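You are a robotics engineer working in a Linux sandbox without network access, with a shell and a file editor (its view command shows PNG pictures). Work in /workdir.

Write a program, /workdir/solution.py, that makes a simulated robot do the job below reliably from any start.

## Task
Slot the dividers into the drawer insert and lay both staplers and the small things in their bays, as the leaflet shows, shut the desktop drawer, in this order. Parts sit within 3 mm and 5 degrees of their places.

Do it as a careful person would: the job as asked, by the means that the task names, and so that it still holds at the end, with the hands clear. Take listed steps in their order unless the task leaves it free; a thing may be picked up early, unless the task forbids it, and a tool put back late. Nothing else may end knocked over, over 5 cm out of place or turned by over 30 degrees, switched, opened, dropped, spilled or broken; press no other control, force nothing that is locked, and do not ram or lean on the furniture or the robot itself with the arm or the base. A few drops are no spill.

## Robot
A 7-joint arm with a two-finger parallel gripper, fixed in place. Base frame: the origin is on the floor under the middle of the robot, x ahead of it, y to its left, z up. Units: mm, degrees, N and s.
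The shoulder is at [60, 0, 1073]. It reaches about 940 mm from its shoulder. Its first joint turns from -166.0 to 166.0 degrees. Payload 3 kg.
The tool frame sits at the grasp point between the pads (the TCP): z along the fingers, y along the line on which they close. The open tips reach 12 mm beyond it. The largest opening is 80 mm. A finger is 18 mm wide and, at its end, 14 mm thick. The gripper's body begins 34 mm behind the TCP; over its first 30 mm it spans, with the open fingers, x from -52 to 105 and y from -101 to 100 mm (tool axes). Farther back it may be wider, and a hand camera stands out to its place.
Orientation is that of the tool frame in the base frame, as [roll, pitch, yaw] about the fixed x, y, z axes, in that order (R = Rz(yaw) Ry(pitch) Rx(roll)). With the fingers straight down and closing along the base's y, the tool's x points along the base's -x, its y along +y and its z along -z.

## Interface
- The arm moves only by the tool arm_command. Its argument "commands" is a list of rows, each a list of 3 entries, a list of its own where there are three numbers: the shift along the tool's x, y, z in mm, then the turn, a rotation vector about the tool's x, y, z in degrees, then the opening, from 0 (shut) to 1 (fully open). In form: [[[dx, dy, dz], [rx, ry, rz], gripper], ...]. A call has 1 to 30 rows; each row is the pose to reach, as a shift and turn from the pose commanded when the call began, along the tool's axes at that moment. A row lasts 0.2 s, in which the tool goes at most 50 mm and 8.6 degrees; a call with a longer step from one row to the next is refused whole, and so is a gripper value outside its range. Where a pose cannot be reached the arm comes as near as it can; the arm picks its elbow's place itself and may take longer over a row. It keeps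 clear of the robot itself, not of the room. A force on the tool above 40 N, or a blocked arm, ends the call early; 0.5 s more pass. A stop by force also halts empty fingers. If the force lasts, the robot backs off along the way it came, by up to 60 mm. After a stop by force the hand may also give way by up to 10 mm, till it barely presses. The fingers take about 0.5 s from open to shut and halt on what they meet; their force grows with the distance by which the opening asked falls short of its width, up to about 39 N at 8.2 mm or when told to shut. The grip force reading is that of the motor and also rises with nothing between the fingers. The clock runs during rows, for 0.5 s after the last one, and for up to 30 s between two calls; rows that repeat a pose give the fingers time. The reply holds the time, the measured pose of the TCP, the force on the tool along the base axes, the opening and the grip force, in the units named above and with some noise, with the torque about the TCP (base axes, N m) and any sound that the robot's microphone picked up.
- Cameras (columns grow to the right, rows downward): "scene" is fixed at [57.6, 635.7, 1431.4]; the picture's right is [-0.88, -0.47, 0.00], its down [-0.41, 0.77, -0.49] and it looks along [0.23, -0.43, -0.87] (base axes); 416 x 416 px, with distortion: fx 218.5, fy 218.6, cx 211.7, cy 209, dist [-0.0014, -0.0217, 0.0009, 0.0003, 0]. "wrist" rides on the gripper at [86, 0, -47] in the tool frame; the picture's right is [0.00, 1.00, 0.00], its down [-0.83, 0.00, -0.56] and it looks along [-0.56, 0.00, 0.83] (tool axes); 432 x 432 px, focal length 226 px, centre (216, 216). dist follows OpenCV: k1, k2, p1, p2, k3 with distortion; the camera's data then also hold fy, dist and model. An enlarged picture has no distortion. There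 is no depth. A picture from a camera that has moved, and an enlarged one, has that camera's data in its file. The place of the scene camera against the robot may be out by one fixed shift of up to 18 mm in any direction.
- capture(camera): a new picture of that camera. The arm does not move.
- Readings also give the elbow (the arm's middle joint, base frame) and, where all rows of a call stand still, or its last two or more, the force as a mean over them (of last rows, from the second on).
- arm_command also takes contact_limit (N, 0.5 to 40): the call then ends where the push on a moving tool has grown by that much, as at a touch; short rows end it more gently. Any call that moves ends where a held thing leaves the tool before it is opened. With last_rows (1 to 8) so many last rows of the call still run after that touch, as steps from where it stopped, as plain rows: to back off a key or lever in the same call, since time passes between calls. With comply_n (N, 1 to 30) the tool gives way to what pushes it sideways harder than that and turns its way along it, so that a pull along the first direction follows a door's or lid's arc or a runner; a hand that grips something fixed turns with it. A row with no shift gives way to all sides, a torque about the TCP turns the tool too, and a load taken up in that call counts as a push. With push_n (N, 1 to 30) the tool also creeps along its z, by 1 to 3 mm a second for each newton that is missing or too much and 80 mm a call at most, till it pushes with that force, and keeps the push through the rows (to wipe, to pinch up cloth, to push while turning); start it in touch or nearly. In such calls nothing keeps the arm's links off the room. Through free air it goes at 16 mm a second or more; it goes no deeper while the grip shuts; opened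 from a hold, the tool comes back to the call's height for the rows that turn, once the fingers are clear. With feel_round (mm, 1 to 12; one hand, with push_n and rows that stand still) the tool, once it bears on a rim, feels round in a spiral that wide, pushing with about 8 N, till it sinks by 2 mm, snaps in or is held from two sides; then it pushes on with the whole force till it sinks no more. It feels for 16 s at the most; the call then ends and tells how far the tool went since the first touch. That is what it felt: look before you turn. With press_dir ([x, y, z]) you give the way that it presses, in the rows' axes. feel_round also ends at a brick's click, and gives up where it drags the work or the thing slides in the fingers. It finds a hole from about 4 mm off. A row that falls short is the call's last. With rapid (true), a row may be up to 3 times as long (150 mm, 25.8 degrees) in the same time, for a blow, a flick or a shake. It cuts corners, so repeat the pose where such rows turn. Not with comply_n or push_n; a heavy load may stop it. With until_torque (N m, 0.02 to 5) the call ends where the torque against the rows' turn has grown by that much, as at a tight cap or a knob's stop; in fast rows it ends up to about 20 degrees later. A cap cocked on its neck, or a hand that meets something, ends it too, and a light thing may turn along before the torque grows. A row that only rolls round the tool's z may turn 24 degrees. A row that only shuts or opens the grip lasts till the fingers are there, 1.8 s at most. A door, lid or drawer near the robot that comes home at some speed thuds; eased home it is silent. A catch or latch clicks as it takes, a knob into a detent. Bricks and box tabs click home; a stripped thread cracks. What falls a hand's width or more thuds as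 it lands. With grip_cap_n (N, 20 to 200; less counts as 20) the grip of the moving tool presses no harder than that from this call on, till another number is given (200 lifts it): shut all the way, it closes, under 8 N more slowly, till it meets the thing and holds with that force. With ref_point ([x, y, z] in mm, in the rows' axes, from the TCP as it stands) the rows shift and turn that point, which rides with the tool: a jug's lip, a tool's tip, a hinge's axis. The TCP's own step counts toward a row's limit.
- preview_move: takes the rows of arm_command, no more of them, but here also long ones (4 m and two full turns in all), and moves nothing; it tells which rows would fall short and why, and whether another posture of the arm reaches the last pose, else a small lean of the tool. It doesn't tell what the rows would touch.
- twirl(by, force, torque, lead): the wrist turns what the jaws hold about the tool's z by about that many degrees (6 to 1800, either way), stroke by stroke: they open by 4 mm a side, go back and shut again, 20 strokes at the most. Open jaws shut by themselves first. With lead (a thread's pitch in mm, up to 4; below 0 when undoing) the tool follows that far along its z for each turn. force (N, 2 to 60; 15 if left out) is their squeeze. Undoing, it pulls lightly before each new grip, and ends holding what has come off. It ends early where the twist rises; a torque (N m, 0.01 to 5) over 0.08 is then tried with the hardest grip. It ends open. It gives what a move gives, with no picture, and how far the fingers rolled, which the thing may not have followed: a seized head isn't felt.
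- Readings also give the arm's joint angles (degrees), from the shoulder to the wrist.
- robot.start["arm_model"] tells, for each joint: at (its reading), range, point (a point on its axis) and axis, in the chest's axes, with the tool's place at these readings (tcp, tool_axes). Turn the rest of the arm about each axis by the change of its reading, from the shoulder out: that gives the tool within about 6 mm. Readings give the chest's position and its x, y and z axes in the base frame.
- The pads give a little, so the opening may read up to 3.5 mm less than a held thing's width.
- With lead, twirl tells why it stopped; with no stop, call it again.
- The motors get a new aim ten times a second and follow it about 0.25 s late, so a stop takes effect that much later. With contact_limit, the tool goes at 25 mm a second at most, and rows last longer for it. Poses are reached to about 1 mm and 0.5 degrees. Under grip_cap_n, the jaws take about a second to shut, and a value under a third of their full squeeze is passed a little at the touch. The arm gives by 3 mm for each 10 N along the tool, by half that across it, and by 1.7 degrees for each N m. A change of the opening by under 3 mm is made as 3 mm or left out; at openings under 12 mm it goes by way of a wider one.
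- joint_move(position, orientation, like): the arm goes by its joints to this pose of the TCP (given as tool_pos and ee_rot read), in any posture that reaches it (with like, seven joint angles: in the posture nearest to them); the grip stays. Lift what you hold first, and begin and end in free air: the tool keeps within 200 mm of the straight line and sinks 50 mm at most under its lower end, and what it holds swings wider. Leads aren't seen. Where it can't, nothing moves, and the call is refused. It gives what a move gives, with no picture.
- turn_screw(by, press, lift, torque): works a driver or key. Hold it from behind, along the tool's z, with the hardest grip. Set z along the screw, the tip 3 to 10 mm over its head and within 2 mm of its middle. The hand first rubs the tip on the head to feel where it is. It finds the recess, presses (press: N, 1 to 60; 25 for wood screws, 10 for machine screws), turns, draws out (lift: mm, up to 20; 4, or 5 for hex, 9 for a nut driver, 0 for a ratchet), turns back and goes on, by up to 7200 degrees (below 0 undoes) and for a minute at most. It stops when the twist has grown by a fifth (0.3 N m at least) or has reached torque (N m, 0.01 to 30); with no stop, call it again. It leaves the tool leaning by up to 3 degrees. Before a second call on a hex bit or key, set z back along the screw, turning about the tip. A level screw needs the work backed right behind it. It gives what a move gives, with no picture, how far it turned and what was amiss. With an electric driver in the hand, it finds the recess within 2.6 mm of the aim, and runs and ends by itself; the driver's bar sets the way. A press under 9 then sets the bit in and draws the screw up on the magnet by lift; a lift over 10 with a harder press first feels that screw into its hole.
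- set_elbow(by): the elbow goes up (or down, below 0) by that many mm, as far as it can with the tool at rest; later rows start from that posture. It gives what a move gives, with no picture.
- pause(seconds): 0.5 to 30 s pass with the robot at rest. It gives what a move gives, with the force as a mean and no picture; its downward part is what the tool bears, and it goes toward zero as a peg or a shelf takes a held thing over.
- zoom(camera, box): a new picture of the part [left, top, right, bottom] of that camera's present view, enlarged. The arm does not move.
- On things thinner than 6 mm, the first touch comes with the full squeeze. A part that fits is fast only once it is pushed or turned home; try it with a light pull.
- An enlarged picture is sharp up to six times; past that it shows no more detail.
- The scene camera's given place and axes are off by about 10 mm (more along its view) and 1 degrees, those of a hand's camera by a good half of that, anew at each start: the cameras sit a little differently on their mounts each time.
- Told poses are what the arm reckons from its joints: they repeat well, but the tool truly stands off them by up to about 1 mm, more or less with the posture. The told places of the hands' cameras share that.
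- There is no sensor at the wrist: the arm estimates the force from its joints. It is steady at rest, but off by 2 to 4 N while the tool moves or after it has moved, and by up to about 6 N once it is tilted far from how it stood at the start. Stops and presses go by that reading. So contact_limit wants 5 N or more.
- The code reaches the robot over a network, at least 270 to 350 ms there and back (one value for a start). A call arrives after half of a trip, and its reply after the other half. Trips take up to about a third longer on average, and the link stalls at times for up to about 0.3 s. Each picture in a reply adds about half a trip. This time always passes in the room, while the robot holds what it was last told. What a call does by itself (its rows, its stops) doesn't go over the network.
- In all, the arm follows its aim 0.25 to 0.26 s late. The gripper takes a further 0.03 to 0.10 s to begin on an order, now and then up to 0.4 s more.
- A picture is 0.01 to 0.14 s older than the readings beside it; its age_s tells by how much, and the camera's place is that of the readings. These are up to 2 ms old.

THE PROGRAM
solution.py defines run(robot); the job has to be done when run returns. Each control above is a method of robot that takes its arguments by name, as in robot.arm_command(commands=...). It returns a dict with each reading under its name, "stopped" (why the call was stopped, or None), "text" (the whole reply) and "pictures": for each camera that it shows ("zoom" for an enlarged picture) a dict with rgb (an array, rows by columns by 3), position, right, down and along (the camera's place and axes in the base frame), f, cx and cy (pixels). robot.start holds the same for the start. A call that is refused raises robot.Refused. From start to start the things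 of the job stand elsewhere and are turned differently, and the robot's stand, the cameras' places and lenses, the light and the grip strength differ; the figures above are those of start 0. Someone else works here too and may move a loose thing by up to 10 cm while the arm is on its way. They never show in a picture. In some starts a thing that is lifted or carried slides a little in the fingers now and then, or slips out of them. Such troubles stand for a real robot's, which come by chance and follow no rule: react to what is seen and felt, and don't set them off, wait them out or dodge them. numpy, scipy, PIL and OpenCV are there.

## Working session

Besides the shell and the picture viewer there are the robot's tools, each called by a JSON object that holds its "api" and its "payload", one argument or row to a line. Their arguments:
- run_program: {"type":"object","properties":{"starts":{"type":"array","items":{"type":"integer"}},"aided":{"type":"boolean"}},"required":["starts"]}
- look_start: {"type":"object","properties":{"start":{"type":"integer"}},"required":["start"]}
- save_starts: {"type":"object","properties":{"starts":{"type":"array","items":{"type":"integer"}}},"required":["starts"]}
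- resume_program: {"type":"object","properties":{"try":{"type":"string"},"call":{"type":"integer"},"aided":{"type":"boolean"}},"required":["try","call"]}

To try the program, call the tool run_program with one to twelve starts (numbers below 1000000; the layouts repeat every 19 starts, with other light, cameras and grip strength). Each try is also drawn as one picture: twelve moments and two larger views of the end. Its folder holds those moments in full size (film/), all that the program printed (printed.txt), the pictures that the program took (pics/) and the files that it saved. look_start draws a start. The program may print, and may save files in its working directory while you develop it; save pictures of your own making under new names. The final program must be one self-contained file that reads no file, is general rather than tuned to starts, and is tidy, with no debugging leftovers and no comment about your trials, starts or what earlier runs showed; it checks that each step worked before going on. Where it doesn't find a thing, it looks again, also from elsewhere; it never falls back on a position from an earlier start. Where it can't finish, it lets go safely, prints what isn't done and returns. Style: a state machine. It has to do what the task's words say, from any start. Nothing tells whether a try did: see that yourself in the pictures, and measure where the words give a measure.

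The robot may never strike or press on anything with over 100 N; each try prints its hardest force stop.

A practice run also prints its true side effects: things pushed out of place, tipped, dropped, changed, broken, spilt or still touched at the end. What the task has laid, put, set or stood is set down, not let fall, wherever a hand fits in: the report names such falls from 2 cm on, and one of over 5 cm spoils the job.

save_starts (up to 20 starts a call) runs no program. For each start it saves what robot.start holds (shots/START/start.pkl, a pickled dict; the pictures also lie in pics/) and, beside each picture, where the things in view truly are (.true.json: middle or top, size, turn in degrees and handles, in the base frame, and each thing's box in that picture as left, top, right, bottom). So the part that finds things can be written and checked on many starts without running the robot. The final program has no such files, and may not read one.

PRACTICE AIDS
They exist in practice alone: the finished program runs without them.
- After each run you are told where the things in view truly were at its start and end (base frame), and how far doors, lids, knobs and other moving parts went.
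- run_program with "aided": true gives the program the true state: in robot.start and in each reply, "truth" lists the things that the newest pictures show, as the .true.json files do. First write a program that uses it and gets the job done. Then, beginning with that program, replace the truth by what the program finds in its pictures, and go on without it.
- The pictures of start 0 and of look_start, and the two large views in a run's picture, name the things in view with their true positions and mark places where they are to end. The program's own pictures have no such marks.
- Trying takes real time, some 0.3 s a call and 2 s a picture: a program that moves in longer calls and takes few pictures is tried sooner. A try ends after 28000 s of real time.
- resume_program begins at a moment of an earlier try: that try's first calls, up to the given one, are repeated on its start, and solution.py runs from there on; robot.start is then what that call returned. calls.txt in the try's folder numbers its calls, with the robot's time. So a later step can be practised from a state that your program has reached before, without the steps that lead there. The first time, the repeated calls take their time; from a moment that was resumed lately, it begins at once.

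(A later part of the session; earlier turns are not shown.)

```bash
cd /workdir && cat src/30_vision.py
```

```text
# ---------------------------------------------------------------------------------------
# Seeing
# ---------------------------------------------------------------------------------------

def ramp(values, low, high):
    return np.clip((values - low) / (high - low), 0.0, 1.0)


def sample(image, pixels):
    """Bilinear values at an array of pixel positions; 0 outside the image."""
    x, y = pixels[..., 0], pixels[..., 1]
    inside = (x >= 0) & (y >= 0) & (x < image.shape[1] - 1) & (y < image.shape[0] - 1)
    x, y = np.where(inside, x, 0.0), np.where(inside, y, 0.0)
    i, j = y.astype(int), x.astype(int)
    a, b = y - i, x - j
    return inside * ((image[i, j] * (1 - b) + image[i, j + 1] * b) * (1 - a)
                     + (image[i + 1, j] * (1 - b) + image[i + 1, j + 1] * b) * a)


@dataclass
class Lens:
    """What is learnt about a camera: its offset from the told pose, and its colour cast."""
    mount: np.ndarray = field(default_factory=lambda: np.eye(4))
    gains: np.ndarray = field(default_factory=lambda: np.ones(3))


class View:
    """A picture with its camera, and the hand as far as it stands in the way."""

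    def __init__(self, picture, lens, hand=NO_BOXES):
        axes = np.array([picture["right"], picture["down"], picture["along"]], float).T
        self.told = pose(Rotation.from_matrix(axes).as_matrix(), picture["position"])
        self.lens, self.hand, self.focal = lens, hand, float(picture["f"])
        self.centre = np.array([picture["cx"], picture["cy"]], float) - 0.5
        rgb = np.asarray(picture["rgb"], np.float32)
        if picture.get("dist") is not None:
            matrix = np.array([[self.focal, 0, self.centre[0]], [0, self.focal, self.centre[1]], UP])
            rgb = cv2.undistort(rgb, matrix, np.array(picture["dist"], float))
        self.rgb = cv2.GaussianBlur(rgb, (0, 0), 0.8)
        self.maps = {}

    @property
    def camera(self):
        return self.told @ self.lens.mount

    def pixels(self, local):
        return local[..., :2] / np.maximum(local[..., 2:], 5.0) * self.focal + self.centre

    def project(self, points):
        return self.pixels(apply(inv(self.camera), points))

    def covers(self, points):
        pixels = self.project(points)
        return ((pixels > 4) & (pixels < np.array(self.rgb.shape[1::-1]) - 5)).all(-1)

    def shows(self, points, screens=NO_BOXES):
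        return self.covers(points) & ~hidden(self.camera[:3, 3], points, np.concatenate([self.hand, screens]))

    def map(self, kind):
        if kind not in self.maps:
            self.maps[kind] = colour_map(self.rgb * self.lens.gains.astype(np.float32), kind)
        return self.maps[kind]


def colour_map(rgb, kind):
    """How much each pixel looks like the given kind of surface, from 0 to about 1."""
    red, green, blue = np.moveaxis(rgb, -1, 0)
    light = rgb.mean(-1)
    a, b = (red - green) / (red + green + 20), (green - blue) / (green + blue + 20)
    wood, bright = ramp(a + b, 0.10, 0.18), ramp(light, 80, 115)
    level = np.average(light, weights=wood + 1e-6)
    return {
        "light": lambda: light / 60,
        "pale": lambda: rgb.min(-1) / 80,
        "wood": lambda: wood,
        "dark": lambda: (1 - wood) * ramp(light / level, 0.95, 0.7) * (light > 1),
        "white": lambda: (1 - wood) * ramp(light / level, 1.0, 1.25),
        "whitish": lambda: bright * ramp(np.hypot(a, b), 0.14, 0.08),
        "cream": lambda: bright * ramp(np.hypot(a, b), 0.11, 0.05),
        "ridge": lambda: bright * ramp(cv2.morphologyEx(rgb.min(-1), cv2.MORPH_TOPHAT, np.ones((13, 13))), 10, 30),
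        "red": lambda: ramp(a - 0.7 * np.maximum(b, 0), 0.06, 0.32),
        "blue": lambda: ramp(-b, 0.04, 0.22) * ramp(a - b, -0.1, 0.0),
        "green": lambda: ramp(np.minimum(b, 0) - a, 0.02, 0.18),
        "orange": lambda: (ramp(a + 0.6 * b, 0.22, 0.40) * ramp(a - 0.33 * b, 0.0, 0.03)
                           * ramp(b - 0.6 * a, 0.0, 0.05)),
        "yellow": lambda: ramp(b - a, 0.10, 0.32) * ramp(a - 0.42 * b, 0.0, -0.03),
    }[kind]()


def edge_samples(view, frame, edges, screens, spacing=4.0):
    """Visible points along directed edges, and the image normals towards the darker side."""
    to_camera = inv(view.camera) @ frame
    ends = view.pixels(apply(to_camera, edges))
    counts = np.clip(norm(ends[:, 1] - ends[:, 0], axis=1) / spacing, 1, 120).astype(int)
    which = np.repeat(np.arange(len(edges)), counts)
    share = np.array([(k + 0.5) / n for n in counts for k in range(n)]).reshape(-1, 1)
    along = (edges[:, 1] - edges[:, 0])[which]
    points = edges[which, 0] + share * along
    ahead = unit(view.pixels(apply(to_camera, points + unit(along)))
                 - view.pixels(apply(to_camera, points)))
    seen = view.shows(apply(frame, points), screens)
    return points[seen], (ahead[:, ::-1] * (-1, 1))[seen]


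def nearest_steps(image, pixels, normals, reach):
    """Offset (pixels) and strength of the best fall of the image along each normal."""
    span = int(min(reach.max(), 40)) + 2
    offsets = np.arange(-span - 1, span + 2)
    spots = pixels[:, None] + offsets[:, None] * normals[:, None]
    profile = sample(image, np.clip(spots, 0, np.array(image.shape[::-1]) - 1.01))
    fall, offsets = (profile[:, :-2] - profile[:, 2:]) / 2, offsets[1:-1]
    peak = (fall[:, 1:-1] >= fall[:, :-2]) & (fall[:, 1:-1] > fall[:, 2:])
    closeness = np.maximum(1 - (offsets[1:-1] / (reach[:, None] + 1)) ** 2, 0)
    merit = peak * fall[:, 1:-1] * closeness
    each, best = np.arange(len(fall)), merit.argmax(1) + 1
    before, top, after = fall[each, best - 1], fall[each, best], fall[each, best + 1]
    fraction = np.clip(0.5 * (after - before) / np.maximum(2 * top - before - after, 1e-6), -1, 1)
    return offsets[best] + fraction, np.where(merit.max(1) > 0, top, 0.0)


@dataclass
class Fit:
    pose: np.ndarray
    support: float = 0.0
    count: int = 0


def fit_edges(views, outline, frame, slack, reaches, screens=NO_BOXES, mount_slack=None, noise=1.0):
    """Move frame until its outline lies on the edges in the views.

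    outline(view, frame) gives directed edges by kind of colour map. slack says how far each of
    the frame's six freedoms may be off; with mount_slack the camera's mount is adjusted as well.
    """
    lens = views[0].lens
    first_frame, first_mount = frame, lens.mount
    scale = np.r_[slack, np.zeros(6) if mount_slack is None else mount_slack]
    basis = np.diag(scale)[scale > 0]
    values = np.zeros(len(basis))

    def unpack(trial):
        change = trial @ basis
        return first_frame @ twist(change[:6]), first_mount @ twist(change[6:])

    def misses(trial, matches):
        body, mount = unpack(trial)
        return np.concatenate([
            ((view.pixels(apply(inv(view.told @ mount) @ body, points)) - found) * normals).sum(1)
            for view, points, found, normals in matches])

    for reach in reaches:
        matches, strengths, sizes = [], [], []
        for view, kind, edges in [(v, *item) for v in views for item in outline(v, frame).items()]:
            points, normals = edge_samples(view, frame, edges, screens)
            if len(points):
                local = apply(inv(view.camera) @ frame, points)
                pixels, size = view.pixels(local), local[:, 2] / view.focal
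                offset, strength = nearest_steps(
                    view.map(kind), pixels, normals, np.maximum(reach / size, 2.0))
                matches.append((view, points, pixels + offset[:, None] * normals, normals))
                strengths.append(strength)
                sizes.append(size)
        if not matches:
            return Fit(first_frame)
        trust, size = ramp(np.concatenate(strengths), 0.015, 0.05), np.concatenate(sizes)
        for spread in (reach, reach / 2, reach / 4, reach / 4):
            miss = misses(values, matches) * size
            slope = np.array([misses(values + step, matches) * size - miss
                              for step in 1e-3 * np.eye(len(values))]).T / 1e-3
            weighted = slope.T * trust / (noise + noise * (miss / spread) ** 2) ** 2
            values -= np.linalg.solve(weighted @ slope + np.eye(len(values)), weighted @ miss + values)
        frame, lens.mount = unpack(values)
    close = abs(misses(values, matches)) * size < np.maximum(1.0, size)
    return Fit(frame, float(np.mean(close & (trust > 0.3))), len(close))


def climb(score, start, spread, rounds=10, crowd=200):
    """The pose near start with the best score, by random search that narrows round by round."""
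    chance = np.random.default_rng(0)
    mean, cover = np.zeros(6), np.diag(np.square(spread, dtype=float))
    best, best_score = mean, -np.inf
    for _ in range(rounds):
        trials = np.vstack([best, mean, chance.multivariate_normal(mean, cover, crowd)])
        scores = score(start @ twist(trials))
        elite = trials[np.argsort(-scores)[:crowd // 8]]
        best, best_score = elite[0], scores.max()
        cover = 0.15 * cover + 0.85 * (elite - mean).T @ (elite - mean) / len(elite)
        mean = elite.mean(0)
    return start @ twist(best), float(best_score)


def best_of(score, groups, spread):
    """The best pose and its score, climbing from the winners of the best few groups of poses."""
    winners = np.array([group[score(group).argmax()] for group in groups])
    return max((climb(score, winner, spread) for winner in winners[np.argsort(-score(winners))[:4]]),
               key=lambda found: found[1])


def lattice(xs, ys, z):
    return np.array([(x, y, z) for x in xs for y in ys], float)


DRAWER_PATTERN = (
    ("dark", lattice((-145, -120, 0, 120, 145), (-75, -50, 0, 70, 93), RIM)),
    ("white", lattice((-158, -130, 0, 130, 158), (103, 130, 210, 300), UNIT_TOP)),
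    ("wood", np.vstack([lattice((-150, -75, 0, 75, 150), (-113,), 841),
                        lattice((-185, 185), (-90, -30, 30), RIM),
                        lattice((-215, 215), (150, 250), UNIT_TOP)])))


def spot_drawer(view):
    """Rough pose of the open drawer, a dark tray before a white unit on wood, and its score."""
    def score(frames):
        to_camera = inv(view.camera) @ frames
        return np.prod([sample(view.map(kind), view.pixels(apply(to_camera, points))).mean(-1)
                        for kind, points in DRAWER_PATTERN], axis=0)

    places = [(x, y) for x in range(-300, 901, 25) for y in range(-900, 901, 25)
              if 300 < math.hypot(x, y) < 950]
    frames = [twist([(x, y, 0, 0, 0, yaw) for x, y in places]) for yaw in range(0, 360, 10)]
    return best_of(score, frames, (15, 15, 0, 0, 0, 5))


def spot_standing(views, standing, guess, most_turn, lookalikes):
    """The level frame round guess in which dividers stand at the given poses, by their pale tops."""
    points = np.vstack([apply(frame, lattice((0,), np.linspace(-0.48, 0.48, 12) * part.size[1], 18))
                        for part, frame in standing.items()])
    ridges = [(view, cv2.GaussianBlur(view.map("ridge") * ~covered(view, lookalikes), (0, 0), 4)) for view in views]

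    def score(frames):
        shown = sum(sample(ridge, view.pixels(apply(inv(view.camera) @ frames, points))).mean(-1)
                    for view, ridge in ridges)
        return shown * (1 + 0.02 * frames[:, :3, 0] @ guess[:3, 0])

    places = shift(*combinations(range(-120, 121, 5), range(-120, 121, 20)))
    groups = [guess @ turn("z", yaw) @ places for yaw in range(-most_turn, most_turn, 4)]
    return best_of(score, groups, (2, 8, 0, 0, 0, 2))[0]


def insert_outline(view, frame):
    """The floor and the rim of the insert, both lighter than the walls between them."""
    floor = loop(-INNER_X, INNER_X, -INNER_Y, INNER_Y, FLOOR)
    rim = loop(-INNER_X, INNER_X, -INNER_Y, INNER_Y, RIM)[:, ::-1]
    eye = apply(inv(frame), view.camera[:3, 3])
    inward = np.cross(UP, unit(floor[:, 1] - floor[:, 0]))
    facing = ((eye - floor[:, 0]) * inward).sum(1) > 0.12 * (eye[2] - FLOOR)
    return {"light": np.concatenate([floor[facing], rim[facing]])}


def unit_outline(view, frame):
    return {"white": loop(-165, 165, 96, 320, UNIT_TOP)[[0, 1, 3]]}


def drawer_outline(view, frame):
    return {"wood": loop(-153, 153, -105, 96, 796)[[0, 1, 3], ::-1], **unit_outline(view, frame)}


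def edge_sides(mesh, eye):
    """1 or -1 for the edges with the body's colour on their left or right only, else 0."""
    left, right = (eye @ mesh[:, k].T > (mesh[:, 0] * mesh[:, k]).sum(1) for k in (2, 3))
    return left.astype(int) - right


def silhouette(mesh, view, frame):
    sides = edge_sides(mesh, apply(inv(frame), view.camera[:3, 3]))
    return np.concatenate([mesh[sides > 0, :2], mesh[sides < 0, 1::-1]])


def covered(view, boxes, grow=0):
    """Mask of the pixels in which the boxes show."""
    mask = np.zeros(view.rgb.shape[:2], np.uint8)
    grid = np.array(list(itertools.product(np.linspace(-1, 1, 5), repeat=3)))
    for local in apply(inv(view.camera) @ boxes, grid):
        pixels = view.pixels(local[local[:, 2] > 10]).round().astype(np.int32)
        if len(pixels):
            cv2.fillConvexPoly(mask, cv2.convexHull(pixels), 1)
    return cv2.dilate(mask, np.ones((2 * grow + 1,) * 2)) > 0


def mark_on_unit(view, frame):
    """On the blank white top of the unit a divider shows by its edges alone: paint their hull cream."""
    top = covered(view, frame @ [box(-161, 161, 100, 316, UNIT_TOP - 0.1, UNIT_TOP)])
    light = np.log(view.rgb.mean(-1) + 10)
    edges = cv2.blur(abs(light - cv2.GaussianBlur(light, (0, 0), 1.5)), (3, 3)) > 0.008
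    inner = cv2.erode((top & ~covered(view, view.hand, 8)).astype(np.uint8), np.ones((5, 5)))
    _, labels, stats, _ = cv2.connectedComponentsWithStats(inner * edges)
    pixels = np.argwhere((labels > 0) & (stats[labels, cv2.CC_STAT_AREA] > 40))[:, ::-1].astype(np.int32)
    hull = np.zeros_like(inner)
    if len(pixels):
        cv2.fillConvexPoly(hull, cv2.convexHull(pixels), 1)
    view.map("cream")[top] = cv2.erode(hull, np.ones((5, 5)))[top]


def enclosed(mesh, view, sums, frames, lines=32):
    """For each pose the sum of an image, given as running row sums, inside the mesh's outline."""
    to_camera = inv(view.camera) @ frames
    sides = edge_sides(mesh, inv(to_camera)[:, :3, 3])
    trial, edge = np.nonzero(sides)
    (x0, y0), (x1, y1) = view.pixels(apply(to_camera[trial], mesh[edge, :2])).transpose(1, 2, 0)
    top, bottom = np.full(len(frames), np.inf), np.zeros(len(frames))
    np.minimum.at(top, trial, np.minimum(y0, y1))
    np.maximum.at(bottom, trial, np.maximum(y0, y1))
    top, bottom = np.clip([top, bottom], 0, len(sums) - 1.01)
    pitch = (bottom - top) / lines
    ys = (top[:, None] + pitch[:, None] * (np.arange(lines) + 0.5))[trial]
    k, line = np.nonzero((ys < y0[:, None]) != (ys < y1[:, None]))
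    y = ys[k, line]
    x = np.clip(x0[k] + (y - y0[k]) * (x1 - x0)[k] / (y1 - y0)[k] - 0.5, 0, sums.shape[1] - 1.01)
    signs = sides[trial, edge] * np.sign(y0 - y1)
    return pitch * np.bincount(trial[k], signs[k] * sample(sums, np.c_[x, y]), len(frames))


def blobs(view, part, lookalikes, height):
    """Places at that height where patches of the part's colour show, the largest first."""
    mask = (view.map(part.colour) > 0.5) & ~covered(view, np.concatenate([view.hand, lookalikes]), 2)
    _, _, stats, centres = cv2.connectedComponentsWithStats(mask.astype(np.uint8))
    rays = np.c_[(centres - view.centre) / view.focal, np.ones(len(centres))] @ view.camera[:3, :3].T
    depths = (height - view.camera[2, 3]) / np.minimum(rays[:, 2], -0.05)
    areas = stats[:, cv2.CC_STAT_AREA] * (depths / view.focal) ** 2
    least = 0.08 * part.size[1] * max(part.size[0], part.size[2])
    return [view.camera[:3, 3] + depths[i] * rays[i] for i in np.argsort(-areas) if i and areas[i] > least]


def crossing(views, part, near, lookalikes):
    """Where the lines of sight to the part's colour meet, or None if no view shows it."""
    matrix, vector, seen = 0.002 * np.eye(3), 0.002 * near, False
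    for view in views:
        spots = [spot for spot in blobs(view, part, lookalikes, near[2]) if norm(spot - near) < 130]
        if spots:
            ray = unit(spots[0] - view.camera[:3, 3])
            across = np.eye(3) - np.outer(ray, ray)
            matrix, vector, seen = matrix + across, vector + across @ spots[0], True
    return np.linalg.solve(matrix, vector) if seen else None


def lowest(part, frames):
    corners = part.mesh[:, 0] if part.kind in ("tape", "remover") else CUBE * part.size / 2
    return apply(frames, corners)[..., 2].min(-1)


def squared(part, frame):
    """frame, turned and moved as little as puts one face of the part on one of the surfaces."""
    axis = abs(frame[2, :3]).argmax()
    normal, half = frame[:3, axis] * np.sign(frame[2, axis]), part.size[axis] / 2
    surfaces = (DESK_TOP, BASE_TOP, FLOOR, UNIT_TOP) + (POST_TOP,) * (part.kind == "divider")
    height = min(surfaces, key=lambda z: abs(z + half - frame[2, 3]))
    righting = unit(np.cross(normal, UP)) * angle_between(normal, UP)
    return twist([*frame[:2, 3], height + half, *righting]) @ pose(frame[:3, :3])


def level_slack(frame):
    """Slack for fit_edges that lets a part slide and turn on the surface it lies on."""
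    upward = abs(frame[2, :3]) > 0.9
    return np.r_[3 * ~upward, 3 * upward]


class Match:
    """Scores poses of a part: its colour inside the outline counts for, any other against.

    Nothing counts where a lookalike shows, and nothing counts against where a screen may hide it.
    """

    def __init__(self, part, views, near, screens, lookalikes):
        self.part, self.views, self.screens, self.sums, self.areas = part, views, screens, [], []
        for view in views:
            vote = 2 * view.map(part.colour) - 1
            unknown = covered(view, np.concatenate([view.hand, lookalikes]), 1) | covered(view, screens) & (vote < 0)
            weight = ~unknown * (apply(inv(view.camera), near)[2] / view.focal) ** 2 / len(views)
            self.sums.append(np.cumsum(weight * vote, axis=1))
            self.areas.append(np.cumsum(weight, axis=1))

    def total(self, images, frames):
        return sum(enclosed(self.part.mesh, view, sums, frames) for view, sums in zip(self.views, images))

    def __call__(self, frames):
        sunk = np.maximum(DESK_TOP - 1 - lowest(self.part, frames), 0)
        return self.total(self.sums, frames) - 0.3 * self.part.size[1] * sunk

    def share(self, frame):
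        """How much of the visible outline is filled with the part's colour."""
        area = self.total(self.areas, frame[None])[0] + 0.06 * self.part.size[1] * self.part.size[2]
        return 0.5 + 0.5 * self.total(self.sums, frame[None])[0] / area

    def improve(self, starts):
        """The best pose near each of the starts, the best of all first."""
        found = [climb(self, climb(self, start, (6, 10, 6, 5, 10, 8), 8, 120)[0], (2, 2, 2, 3, 6, 3), 8, 120)
                 for start in starts]
        return [frame for frame, score in sorted(found, key=lambda pair: -pair[1] * (1 + 0.03 * pair[0][2, 2]))]

    def search(self, near):
        """Likely poses of a thing close to near, for each way in which it can lie."""
        lies = {"tape": [(0, 0), (0, 60)], "stapler": [(0, 0), (0, 90), (0, -90)]}.get(
            self.part.kind, [(0, 0), (0, 90), (0, -90), (0, 180), (90, 0), (-90, 0)])
        offsets = shift(*combinations(*[(-12, 0, 12)] * 3))
        starts = []
        for lie in lies:
            trials = offsets @ (shift(*near) @ turn("xyz", *lie, range(0, 360, 20)))[:, None]
            scores = self(trials.reshape(-1, 4, 4)).reshape(len(trials), -1)
            first = scores.max(1).argmax()
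            starts += [trials[k, scores[k].argmax()] for k in (first, (first + 9) % 18)]
        return self.improve(starts)

    def sweep(self, near):
        """Likely poses of a divider anywhere round near: on edge, leaning or flat, at several heights."""
        offsets = shift(*combinations(range(-108, 109, 9), range(-90, 91, 45)))
        places = (shift(*near) @ turn("z", range(0, 180, 7))[:, None] @ offsets).reshape(-1, 4, 4)
        groups = (shift(z=z) @ places @ turn("y", roll) for z in (-20, 5, 30) for roll in (0, 50, 90, 130))
        return self.improve([group[self(group).argmax()] for group in groups])

    def levelled(self, frame):
        """The best pose near frame in which the part lies square on one of the surfaces."""
        start = squared(self.part, frame)
        lie = pose(start[:3, :3])
        return climb(lambda frames: self(frames @ lie), shift(*start[:3, 3]), (3, 3, 0, 0, 0, 3), 8, 80)[0] @ lie


def part_outline(part):
    """A thing shows by its colour; of a divider the faces that look up are the lightest."""
    def outline(view, frame):
        if part.kind != "divider":
            return {part.colour: silhouette(part.mesh, view, frame)}
        lit = part.mesh.copy()
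        lit[:, 2:] *= (lit[:, 2:] @ frame[2, :3] > 0.4)[..., None]
        return {"pale": silhouette(lit, view, frame)}
    return outline


def long_edges(part, views, frame, screens):
    """Places along a divider's long edges and past their ends, and how clearly an edge shows at each."""
    found = [np.zeros((2, 0))]
    for view in views:
        edges = part_outline(part)(view, frame)["pale"] * (1, 1 + 120 / part.size[1], 1)
        points, normals = edge_samples(view, frame, edges[edges[:, 0, 1] != edges[:, 1, 1]], screens)
        if len(points):
            pixels = view.project(apply(frame, points))
            _, strength = nearest_steps(view.map("pale"), pixels, normals, np.full(len(points), 1.5))
            found.append([points[:, 1], ramp(strength, 0.01, 0.04)])
    return np.concatenate(found, axis=1)


def fit_divider(part, views, frame, screens):
    """The pose near frame that fits the divider's edges; on edge if it nearly is, flat if that fits as well."""
    def fit(start, flat=False):
        slack = level_slack(start) if flat else (4, 6, 4, 2, 0 if abs(start[2, 0]) < 0.4 else 5, 2)
        return fit_edges(views, part_outline(part), start, slack, (7, 4, 2, 1.5), screens)

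    roll = math.degrees(math.atan(frame[2, 0] / frame[2, 2])) if abs(frame[2, 0]) < 0.4 else 0.0
    top = shift(z=math.copysign(18, frame[2, 2]))
    best = fit(frame @ top @ turn("y", roll) @ inv(top))
    along, clear = long_edges(part, views, best.pose, screens)
    slide = max(range(-60, 61), key=lambda y: (abs(along - y) < part.size[1] / 2) @ (clear - 0.5) - 0.01 * abs(y))
    if abs(slide) > 4:
        best = max(best, fit(best.pose @ shift(y=slide)), key=lambda found: found.support * found.count)
    if abs(best.pose[2, 0]) < 0.97:
        return best
    flat = fit(squared(part, best.pose), flat=True)
    return flat if flat.support > 0.93 * best.support else best


def fit_thing(match, frame, in_bay):
    """The pose near frame that fits the thing's outline; lying square if that fits as well.

    Close to the floor of a bay there is nothing that could hold it at a slant.
    """
    level = match.levelled(frame)
    scores = match(np.array([level, frame]))
    settled = in_bay and abs(frame - level)[2, 3] < 7 and frame[2, :3] @ level[2, :3] > 0.9
    square = scores[0] > (0.85 if settled else 0.97) * scores[1]
    start, slack = (level, level_slack(level)) if square else (frame, (2, 2, 2, 3, 3, 3))
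    return fit_edges(match.views, part_outline(match.part), start, slack, (3, 2, 1.5), match.screens)


def notch_marks(views, frame, screens):
    """How clearly a notch shows in the middle of a divider's top and bottom edge; 1 means undecided."""
    marks = [[], []]
    for view, (k, edge) in itertools.product(views, enumerate((1, -1))):
        face = 2 * np.sign(apply(inv(frame), view.camera[:3, 3])[0])
        points = apply(frame, rows(face, np.arange(-9, 10)[:, None], edge * np.array([8, 11, 14, 16.5])))
        if view.shows(points.reshape(-1, 3), screens).all():
            profile = np.log(sample(view.map("pale"), view.project(points)) + 0.3)
            steps = np.array([profile[:-10], profile[10:]]) - profile[5:-5]
            marks[k].append(np.maximum(steps.min(0), -steps.max(0)).clip(0).mean(1).max() / 0.12)
    return [max(found, default=1.0) for found in marks]


def recognise(part, views, frame, screens):
    """frame, turned the right way round, if the divider there has the part's colour, length and notch."""
    upper = (abs(frame[2, :3]) == abs(frame[2, :3]).max()) * np.sign(frame[2, :3])
    points = apply(frame, (upper + rows(0, np.linspace(-0.9, 0.9, 20), 0)) * part.size / 2)
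    whitish = [sample(view.map("whitish"), view.project(points[view.shows(points, screens)])) for view in views]
    if (np.concatenate(whitish) - 0.6).sum() < 3:
        return None
    along, clear = long_edges(part, views, frame, screens)
    for end, past in itertools.product((-1, 1), (-11, 12)):
        stretch = clear[abs(end * along - part.size[1] / 2 - past) < 8]
        if len(stretch) > 5 and abs(stretch.mean() - (past < 0)) > 0.68:
            return None
    top, bottom = notch_marks(views, frame, screens)
    if max(top, bottom) < 1 if part.notch else max(top, bottom) > 1:
        return None
    swapped = part.pose is not None and frame[:3, 1] @ part.pose[:3, 1] < 0
    return frame @ turn("yz", 180 * (part.notch * (top - bottom) < 0), 180 * swapped)


def fit_held_end(view, frame, end):
    """How far a held divider lies from frame along its length, by where its outline stops near end.

    Beyond the camera it is the top corner that stands out, short of the camera the bottom one.
    """
    along = end + np.sign(end) * np.arange(-25, 25, 0.1)
    height = 18 * np.sign(abs(along) - abs(apply(inv(frame), view.camera[:3, 3])[1]))
    points = apply(frame, rows([[-0.5], [0], [0.5]], along, height))
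    seen = view.covers(points[1])
    profile = np.minimum.accumulate(sample(view.map("pale"), view.project(points[:, seen])).mean(0))
    fall = np.log((profile[:-8] + 0.5) / (profile[8:] + 0.5))
    return along[seen][4 + fall.argmax()] - end if fall.max(initial=0) > 0.08 else None
```

```bash
cd /workdir && cat src/40_arm.py src/45_looking.py
```

```text
# ---------------------------------------------------------------------------------------
# Moving
# ---------------------------------------------------------------------------------------

SHOULDER = np.array([60.0, 0.0, 1073.0])
WRIST, CRUISE = 207.0, 870.0
CAMERA = shift(86.2, 0, -46.5) @ turn("YZ", -34.3, 90)


class Setback(Exception):
    """A step did not work out; the message says what was seen or felt."""


def azimuth(points):
    return bearing(points - SHOULDER)


def spin_of(frames):
    """How far the hand is turned about its own axis from the middle of the last joint's range."""
    x, z = frames[..., :3, 0], frames[..., :3, 2]
    upright = x + x[..., 2:] / (1 + 1e-9 - z[..., 2:]) * (z - UP)
    return wrap(bearing(-upright) - azimuth(frames[..., :3, 3]) - 40)


def lean(tools):
    return angle_between(-UP, tools[..., :3, 2])


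def lean_of(tool):
    return unit(np.cross(-UP, tool[:3, 2])) * lean(tool)


def upright(tool):
    """The pose at the same height in which the hand hangs straight under the wrist."""
    return twist([*apply(tool, (0, 0, -WRIST))[:2], tool[2, 3], *-lean_of(tool)]) @ pose(tool[:3, :3])


def within_reach(frames):
    """Whether the arm reaches these tool poses without coming near its own body."""
    z = frames[..., :3, 2]
    wrist = frames[..., :3, 3] - WRIST * z - SHOULDER
    along = (wrist * z).sum(-1)
    across = np.sqrt(np.maximum((wrist ** 2).sum(-1) - along ** 2, 0))
    corners = apply(frames, [(106, 0, -60), (0, 103, -70), (0, -103, -70), (0, 0, -260)])
    clear = norm((corners - SHOULDER)[..., :2], axis=-1).min(-1) > 215
    outward = (z * unit(wrist * (1, 1, 0))).sum(-1)
    return (np.hypot(along, across - 88) < 708) & clear & (abs(spin_of(frames)) < 160) & (outward < 0.66)


def route(start, goal, step, swing):
    """Poses along the straight line, turning the way that the last joint allows, eased at both ends."""
    first, last = (np.r_[f[:3, 3], lean_of(f), spin_of(f) + azimuth(f[:3, 3]) + 40] for f in (start, goal))
    change = last - first
    count = max(1, math.ceil(max(norm(change[:3]) / step, (norm(change[3:6]) + abs(change[6])) / swing)))
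    shares = np.r_[0.4, np.ones(count - 1), 0.45, 0.15] if count > 1 and step > 5 else np.ones(count)
    return [twist(row[:6]) @ down(row[6]) for row in first + np.outer(np.cumsum(shares) / shares.sum(), change)]


class Arm:
    """Drives the robot by absolute poses.

    aim is the pose that it was last told; load has the box of what it holds, in the tool frame.
    """

    def __init__(self, robot):
        self.robot, self.lens = robot, Lens()
        self.read(robot.start)
        self.aim, self.opening, self.landings = self.pose, self.width, 1
        self.load, self.held_width, self.lost = NO_BOXES, 0.0, False

    def read(self, reply):
        self.reply, self.width = reply, reply["width"]
        self.pose = shift(*reply["tool_pos"]) @ turn("xyz", *reply["ee_rot"])
        self.force = np.array(reply.get("mean force", reply["force"]))

    def send(self, poses, **options):
        steps = inv(self.aim) @ np.array(poses)
        rows = [[step[:3, 3].round(3).tolist(), rotvec(step).round(4).tolist(), self.opening / 80]
                for step in steps]
        self.read(self.robot.arm_command(commands=rows, **options))
        self.aim = poses[-1]

    def move(self, goal, step=40.0, swing=8.0, settle=0, touch=None, bearing_on=False):
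        """Go to goal. With touch (N), stop at a contact and tell whether there was one."""
        start = self.aim
        turning = norm(rotvec(inv(start) @ goal)) > 0.2
        poses = route(start, goal if turning else pose(start[:3, :3], goal[:3, 3]), step, swing)
        poses += poses[-1:] * settle
        for chunk in np.array_split(poses, math.ceil(len(poses) / 22)):
            self.send(chunk, **({"contact_limit": touch} if touch else {}))
            if self.reply["stopped"] or "out of reach" in self.reply["text"]:
                return self.stopped(start, turning, touch)
            self.check_hold()
        if not touch and not bearing_on:
            error = inv(self.aim) @ self.pose
            self.landings = 1 if norm(error[:3, 3]) > 2 else min(self.landings + 1, 8)
            self.aim = self.aim @ twist(np.r_[error[:3, 3], rotvec(error) * turning] / self.landings)
        return False

    def travel(self, goal):
        """Go to goal over the top of all that is on the desk.

        A hand that leans far is set upright for the way, so that the wrist does not turn over.
        """
        stops = [self.aim, *(upright(end) for end in (self.aim, goal) if lean(end) > 27), goal]
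        poses = np.array([self.aim] + [on for leg in zip(stops, stops[1:]) for on in route(*leg, 40, 8)])
        boxes = np.concatenate([hand_boxes(self.opening), self.load])
        height = CRUISE + (poses[:, 2, 3] - bottoms(poses[:, None] @ boxes).min(1)).max()
        for stop in stops:
            raised = shift(z=max(height - stop[2, 3], 0)) @ stop
            if min(norm(raised - self.aim), norm(raised - goal)) > 3:
                self.move(raised, 30)
        self.move(goal, 30, settle=1)

    def unwind(self, goal):
        """If the wrist has turned over, go up and by the joints to goal in the usual posture."""
        if abs(self.reply["joint angles"][4]) > 115:
            self.send(route(self.aim, shift(z=max(goal[2, 3] - self.aim[2, 3], 0)) @ self.aim, 20, 8))
            self.read(self.robot.joint_move(
                position=goal[:3, 3].tolist(), like=[float(azimuth(goal[:3, 3])), 0, 0, 120, 0, 60, -45],
                orientation=Rotation.from_matrix(goal[:3, :3]).as_euler("xyz", degrees=True).tolist()))
            self.aim, self.landings = self.pose, 0
            self.check_hold()

    def creep(self, goal, step=5.0, touch=8.0):
        """Go to goal through what should be free air."""
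        if self.move(goal, step, 2.0, touch=touch):
            raise Setback("something was in the way")

    def approach(self, goal):
        """Travel to above goal, and come down with care where things may stand."""
        margin = RIM + 30 - bottoms(goal @ hand_boxes(self.opening)).min()
        self.travel(shift(z=max(margin, 0.0)) @ goal)
        if margin > 0:
            self.creep(goal)

    def stopped(self, start, turning, touch):
        reason, self.landings = self.reply["stopped"] or "out of reach", 0
        if touch and "as much as was asked" in reason:
            way = unit(self.aim[:3, 3] - start[:3, 3])
            reached = start[:3, 3] + way * (way @ (self.pose[:3, 3] - start[:3, 3]))
            self.aim = pose((self.pose if turning else start)[:3, :3], reached)
            self.check_hold()
            return True
        self.aim = self.pose
        self.check_hold()
        raise Setback(f"the arm stopped: {reason}")

    def check_hold(self):
        if self.width < 0.4 * self.held_width:
            self.load, self.held_width, self.lost = NO_BOXES, 0.0, True
            raise Setback("it left the fingers")

    def set_fingers(self, opening):
        self.opening, self.load, self.held_width = float(np.clip(opening, 0, 80)), NO_BOXES, 0.0
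        self.send([self.aim] * 2)

    def view(self, target=None, radius=0.0):
        """A picture of the wrist camera; enlarged to the given ball if there is one."""
        if target is None:
            picture = self.robot.capture(camera="wrist")["pictures"]["wrist"]
        else:
            local = apply(inv(self.pose @ CAMERA @ self.lens.mount), target)
            half = int(np.clip(226 * radius / local[2], 36, 215))
            left, top = (np.clip(216 + 226 * local[:2] / local[2], half, 432 - half) - half).astype(int).tolist()
            frame = [left, top, left + 2 * half, top + 2 * half]
            picture = self.robot.zoom(camera="wrist", box=frame)["pictures"]["zoom"]
        hand = hand_boxes(self.width)[:-1] + np.diag([1.0, 0.5, 1.0, 0.0])
        return View(picture, self.lens, self.pose @ np.concatenate([hand, self.load]))


# ---------------------------------------------------------------------------------------
# Keeping track of the desk
# ---------------------------------------------------------------------------------------

class Desk:
    """Where the furniture and the parts were last seen."""

    def __init__(self):
        self.drawer = self.unit = self.insert = self.rack = None
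        self.parts = make_parts()
        self.slots = dict(zip(self.parts, RACK_SLOTS))
        self.racked = dict(self.slots)

    def part_boxes(self, parts):
        return np.array([part.pose @ part.box for part in parts if part.pose is not None]).reshape(-1, 4, 4)

    def furniture(self):
        return np.concatenate([self.drawer @ np.concatenate([DESK_BOXES, WALL_BOXES, LEAFLET_BOXES, DRAWER_BOXES]),
                               self.unit @ UNIT_BOXES, self.insert @ INSERT_BOXES])

    def obstacles(self, but):
        return np.concatenate([self.furniture(), NO_BOXES if self.rack is None else self.rack @ RACK_BOXES,
                               self.part_boxes(part for part in self.parts if part.name != but.name)])

    def screens(self, part):
        boxes = self.obstacles(part)
        return boxes[tops(boxes) > FLOOR + 10]

    def lookalikes(self, part):
        if part.kind != "divider":
            return self.drawer @ LEAFLET_BOXES
        others = self.part_boxes(other for other in self.slots if other is not part)
        return np.concatenate([self.drawer @ PALE_BOXES, others])

    def holds(self, points, margin=0):
        """Whether the points lie over the part of the desk top that is in use."""
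        return (abs(apply(inv(self.drawer), points)[..., :2] - (60, 20)) < np.array([560, 260]) - margin).all(-1)

    def in_drawer(self, frame):
        return frame is not None and (abs((inv(self.drawer) @ frame)[:2, 3]) < (INNER_X, INNER_Y)).all()

    def taken(self, part, frame):
        """Whether furniture or another divider is known to stand at frame."""
        errors = [inv(other.pose) @ frame for other in self.slots if other is not part and other.pose is not None]
        return (any(norm(error[[0, 2], 3]) < 3 and abs(error[1, 1]) > 0.99 for error in errors)
                or gaps(frame @ block(0.1, part.size[1] - 40, 26), self.drawer @ PALE_BOXES) < -0.5)

    def bears(self, part, frame):
        """Whether the part would rest on something at frame."""
        return lowest(part, frame) < POST_TOP + 3 or gaps(frame @ part.box, self.obstacles(part)) < 3

    def liftable(self, part, frames):
        """Whether the part would lie clear of the hollows in and under the furniture."""
        return gaps(frames @ block(*part.size - 3), self.furniture()) > -2.5

    def target(self, part):
        return self.insert @ part.place

    def vacant(self, part):
        """Whether the part's place is clear of parts that do not belong there."""
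        strays = self.part_boxes(other for other in self.parts if other is not part and not other.placed)
        return gaps(shift(z=15) @ self.target(part) @ block(*part.size + (0, 0, 30)), strays) > -2

    def misfit(self, part):
        """Distance and angle between the part and its place."""
        errors = inv(self.target(part)) @ part.pose @ part.twins
        angles = angle_between(UP, errors[:, :3, 2]) if part.kind == "tape" else norm(rotvec(errors), axis=1)
        return norm(errors[0, :3, 3]), angles.min()

    def fits(self, part):
        distance, angle = self.misfit(part)
        return distance < (2.0 if part.rounds < 4 else 2.7) and angle < (3.0 if part.rounds < 4 else 4.5)


class Eyes:
    """Takes the wrist camera round and enters what it sees on the desk."""

    def __init__(self, arm, desk):
        self.arm, self.desk = arm, desk

    def station(self, position, heading, pitch):
        """Bring the camera to position, or as near to it as the arm reaches."""
        tool = shift(*position) @ down(heading, pitch) @ shift(*-CAMERA[:3, 3])
        outward = unit((tool[:3, 3] - SHOULDER) * (1, 1, 0))
        options = shift(*np.outer(outward, sorted(range(-400, 201, 10), key=abs))) @ tool
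        free = within_reach(options)
        if self.desk.insert is not None:
            free &= gaps(options @ box(-110, 110, -110, 110, -260, 0), self.desk.furniture()) > 0
        if not free.any():
            raise Setback("the camera cannot be brought there")
        self.arm.opening = 0.0 if self.arm.held_width else 80.0
        self.arm.travel(options[free.argmax()])

    def view(self, target=None, radius=0.0):
        view = self.arm.view(target, radius)
        mark_on_unit(view, self.desk.unit)
        return view

    def face(self, target, side, distance):
        """Look down at target at a slant, which keeps the glare off glossy tops."""
        heading = azimuth(target) + side
        self.station(target - distance * down(heading, 30)[:3, 2], heading, 0)

    def circle_round(self, target, radius, sides=(-65, 0, 65)):
        views = []
        for side in sides if spin_of(self.arm.aim) < -40 else sides[::-1]:
            self.face(target, side, max(230, 1.8 * radius))
            views.append(self.view(target, radius))
        return views

    def spot_drawer(self):
        """A wide view of the open drawer, and its rough pose."""
        scene = self.arm.robot.capture(camera="scene")["pictures"]["scene"]
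        towards = azimuth(spot_drawer(View(scene, Lens()))[0][:3, 3])
        for heading in (towards, 0, 45, -45, 90, -90):
            self.station(SHOULDER + apply(turn("z", heading), (370, 0, 185)), heading, -8)
            view = self.arm.view()
            drawer, score = spot_drawer(view)
            if score > 0.4:
                return view, drawer
        raise Setback("no open drawer is in sight")

    def survey(self):
        """Find the drawer, and learn the camera's colour cast and its true place on the hand."""
        self.arm.lens = Lens()
        wide, drawer = self.spot_drawer()
        white = apply(drawer, dict(DRAWER_PATTERN)["white"])
        pixels = wide.project(white[wide.shows(white)])
        self.arm.lens.gains = 220 / np.array([np.median(sample(wide.rgb[..., i], pixels)) for i in range(3)])
        views, close = [wide], []
        for x, y, side, pitch in ((-110, 0, 0, -8), (0, 70, 260, -8), (110, 0, 180, -8), (0, -45, 90, -15)):
            self.station(apply(drawer, (x, y, 1000)), bearing(drawer[:3, 0]) + side, pitch)
            views.append(self.arm.view())
            close += [self.arm.view(apply(drawer, (half, 0, 780)), 120) for half in (-75, 75)]
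        drawer = fit_edges(views, drawer_outline, drawer, (15, 15, 0, 0, 0, 4), (25, 14, 9, 5),
                           drawer @ FRONT_BOXES, (6, 6, 6, 0.05, 0.05, 0.05)).pose
        screens = drawer @ np.concatenate([FRONT_BOXES, UNIT_BOXES, INSERT_BOXES[5:]])
        fit = Fit(drawer)
        for group, reaches in ((views, (4, 3, 2, 1.5)), (close, (2, 1.5, 1.5))):
            fit = fit_edges(group, insert_outline, fit.pose, (5, 5, 0, 0, 0, 2), reaches, screens, (6, 6, 6, 1, 1, 1))
        if fit.support < 0.4:
            raise Setback("the insert does not show clearly")
        self.desk.drawer = self.desk.insert = fit.pose
        self.desk.unit = fit_edges(views, unit_outline, fit.pose, (3, 5, 0, 0, 0, 1), (6, 3, 2)).pose

    def track_insert(self):
        """The insert lies loose in the drawer; the dividers that sit in it help to place it."""
        desk = self.desk
        seated = [apply(part.place, loop(-2, 2, -part.size[1] / 2, part.size[1] / 2, 18))
                  for part in desk.slots if part.placed]

        def outline(view, frame):
            return {**insert_outline(view, frame), **({"pale": np.concatenate(seated)} if seated else {})}

        self.station(apply(desk.insert, (0, -45, 1000)), bearing(desk.insert[:3, 1]), -15)
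        views = [self.arm.view(apply(desk.insert, (half, 0, 780)), 120) for half in (-75, 75)]
        screens = np.concatenate([desk.drawer @ FRONT_BOXES, desk.insert @ INSERT_BOXES[5:],
                                  desk.part_boxes(desk.parts)])
        fits = [fit_edges(views, outline, desk.insert, (4, 8, 0, 0, 0, 2), reaches, screens)
                for reaches in ((4, 2.5, 1.5, 1.5), (16, 8, 4, 2, 1.5))]
        fit = max(fits, key=lambda found: found.support)
        if fit.support < 0.3:
            raise Setback("the insert does not show clearly")
        for part in desk.parts:
            if part.placed:
                part.pose = fit.pose @ inv(desk.insert) @ part.pose
        desk.insert = fit.pose

    def track_rack(self):
        """Find the rack beside the drawer and the dividers that still stand in it."""
        desk = self.desk
        guess = desk.drawer @ shift(-280, -30) if desk.rack is None else desk.rack
        centres = itertools.chain([guess[:3, 3]], self.sightings(next(iter(desk.racked))))
        for x, y, _ in itertools.islice(centres, 4):
            views = self.circle_round(np.array([x, y, POST_TOP + 10]), 160)
            found = {} if desk.rack is None else self.standing(views, desk.rack)
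            if len(found) < len(desk.racked):
                rack = spot_standing(views, desk.racked, pose(guess[:3, :3], (x, y, 0)),
                                     180 if desk.rack is None else 60, desk.drawer @ PALE_BOXES)
                found = max([found] + [self.standing(views, rack @ shift(36 * k)) for k in (0, 1, -1, 2, -2)], key=len)
            if found:
                break
        desk.racked = {part: desk.slots[part] for part in found}
        for part, frame in found.items():
            part.pose = frame
            desk.rack = shift(*frame[:2, 3]) @ turn("z", bearing(frame[:3, 0])) @ shift(*-desk.slots[part][:2, 3])

    def standing(self, views, rack):
        """The poses of the dividers that show in their slots if the rack stands at this pose."""
        found, screens = {}, self.desk.drawer @ DRAWER_BOXES
        for part, slot in self.desk.racked.items():
            fit = fit_divider(part, views, rack @ slot, screens)
            if fit.support > 0.6 and recognise(part, views, fit.pose, screens) is not None:
                found[part] = fit.pose
        return found

    def sightings(self, part):
        """Places on the desk where the part's colour shows, from one wide view after another."""
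        desk = self.desk
        side = -1 if part.kind == "divider" else 1
        spots = [apply(desk.drawer, (side * x, y, FLOOR))
                 for x, y in ((330, 0), (0, 0), (0, -190), (330, 170), (0, 200), (-330, 0))]
        for spot in spots if part.pose is None else [part.pose[:3, 3]] + spots:
            self.face(spot, 0, 380)
            found = blobs(self.view(), part, desk.lookalikes(part), spot[2] + 10)
            yield from [place for place in found if desk.holds(place)][:2]

    def match(self, part, views, near):
        return Match(part, views, near, self.desk.screens(part), self.desk.lookalikes(part))

    def confirm(self, part, views, frame):
        """The part's pose if the views show it close to frame, else None."""
        desk = self.desk
        if part.kind == "divider":
            fit = fit_divider(part, views, frame, desk.screens(part))
            shown = fit.support > 0.65 and not desk.taken(part, fit.pose)
            return recognise(part, views, fit.pose, desk.screens(part)) if shown else None
        match = self.match(part, views, frame[:3, 3])
        frame = fit_thing(match, frame, desk.in_drawer(frame)).pose
        if part.kind == "tape":
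            frame = frame @ turn("z", bearing((inv(frame) @ desk.insert)[:3, 0]))
        return frame if match.share(frame) > 0.65 else None

    def identify_thing(self, part, views, near):
        """The thing's pose in these views, however it lies, or None."""
        spot = crossing(views, part, near, self.desk.lookalikes(part))
        return None if spot is None else self.confirm(part, views, self.match(part, views, spot).search(spot)[0])

    def identify_divider(self, part, views, near):
        """The divider's pose in these views, however it lies, or None."""
        desk = self.desk
        for frame in (part.pose, None if desk.rack is None else desk.rack @ desk.slots[part]):
            if frame is not None and norm(frame[:3, 3] - near) < 60:
                frame = self.confirm(part, views, frame)
                if frame is not None:
                    return frame
        match = self.match(part, views, near)
        frames = match.sweep(near)[:6]
        frames.append(match.levelled(shift(*frames[0][:3, 3]) @ turn("yz", 90, bearing(frames[0][:3, 1]) - 90)))
        for upright in shift(z=np.array([DESK_TOP, BASE_TOP, FLOOR, UNIT_TOP]) + 18):
            frames.append(spot_standing(views, {part: upright}, shift(*near[:2]), 92, desk.lookalikes(part)) @ upright)
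        fits = [fit for fit in (fit_divider(part, views, frame, match.screens) for frame in frames)
                if fit.support > (0.55 if desk.bears(part, fit.pose) else 0.9)
                and desk.holds(fit.pose[:3, 3]) and not desk.taken(part, fit.pose)]
        fits.sort(key=lambda fit: -fit.support * fit.count ** 0.3)
        frames = (recognise(part, views, fit.pose, match.screens) for fit in fits)
        return next((frame for frame in frames if frame is not None), None)

    def examine(self, part, near):
        """Look for the part from three sides, once more if it lies off the middle of the views."""
        identify = self.identify_divider if part.kind == "divider" else self.identify_thing
        for _ in range(2):
            frame = identify(part, self.circle_round(near, part.size[1] / 2 + 45), near)
            if frame is None:
                return False
            part.pose, off, near = frame, norm(frame[:3, 3] - near), frame[:3, 3]
            if off < 35:
                break
        return True

    def find(self, part):
        """Update the part's pose: where it is expected, else wherever its colour shows."""
        if part.kind == "divider" and self.desk.racked and not self.desk.in_drawer(part.pose):
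            self.track_rack()
        return (part in self.desk.racked
                or part.pose is not None and self.examine(part, part.pose[:3, 3])
                or any(self.examine(part, near) for near in self.sightings(part)))

    def still_there(self, part):
        """Whether the thing between the fingers lies as it was last seen."""
        return self.match(part, [self.arm.view()], part.pose[:3, 3]).share(part.pose) > 0.45
```

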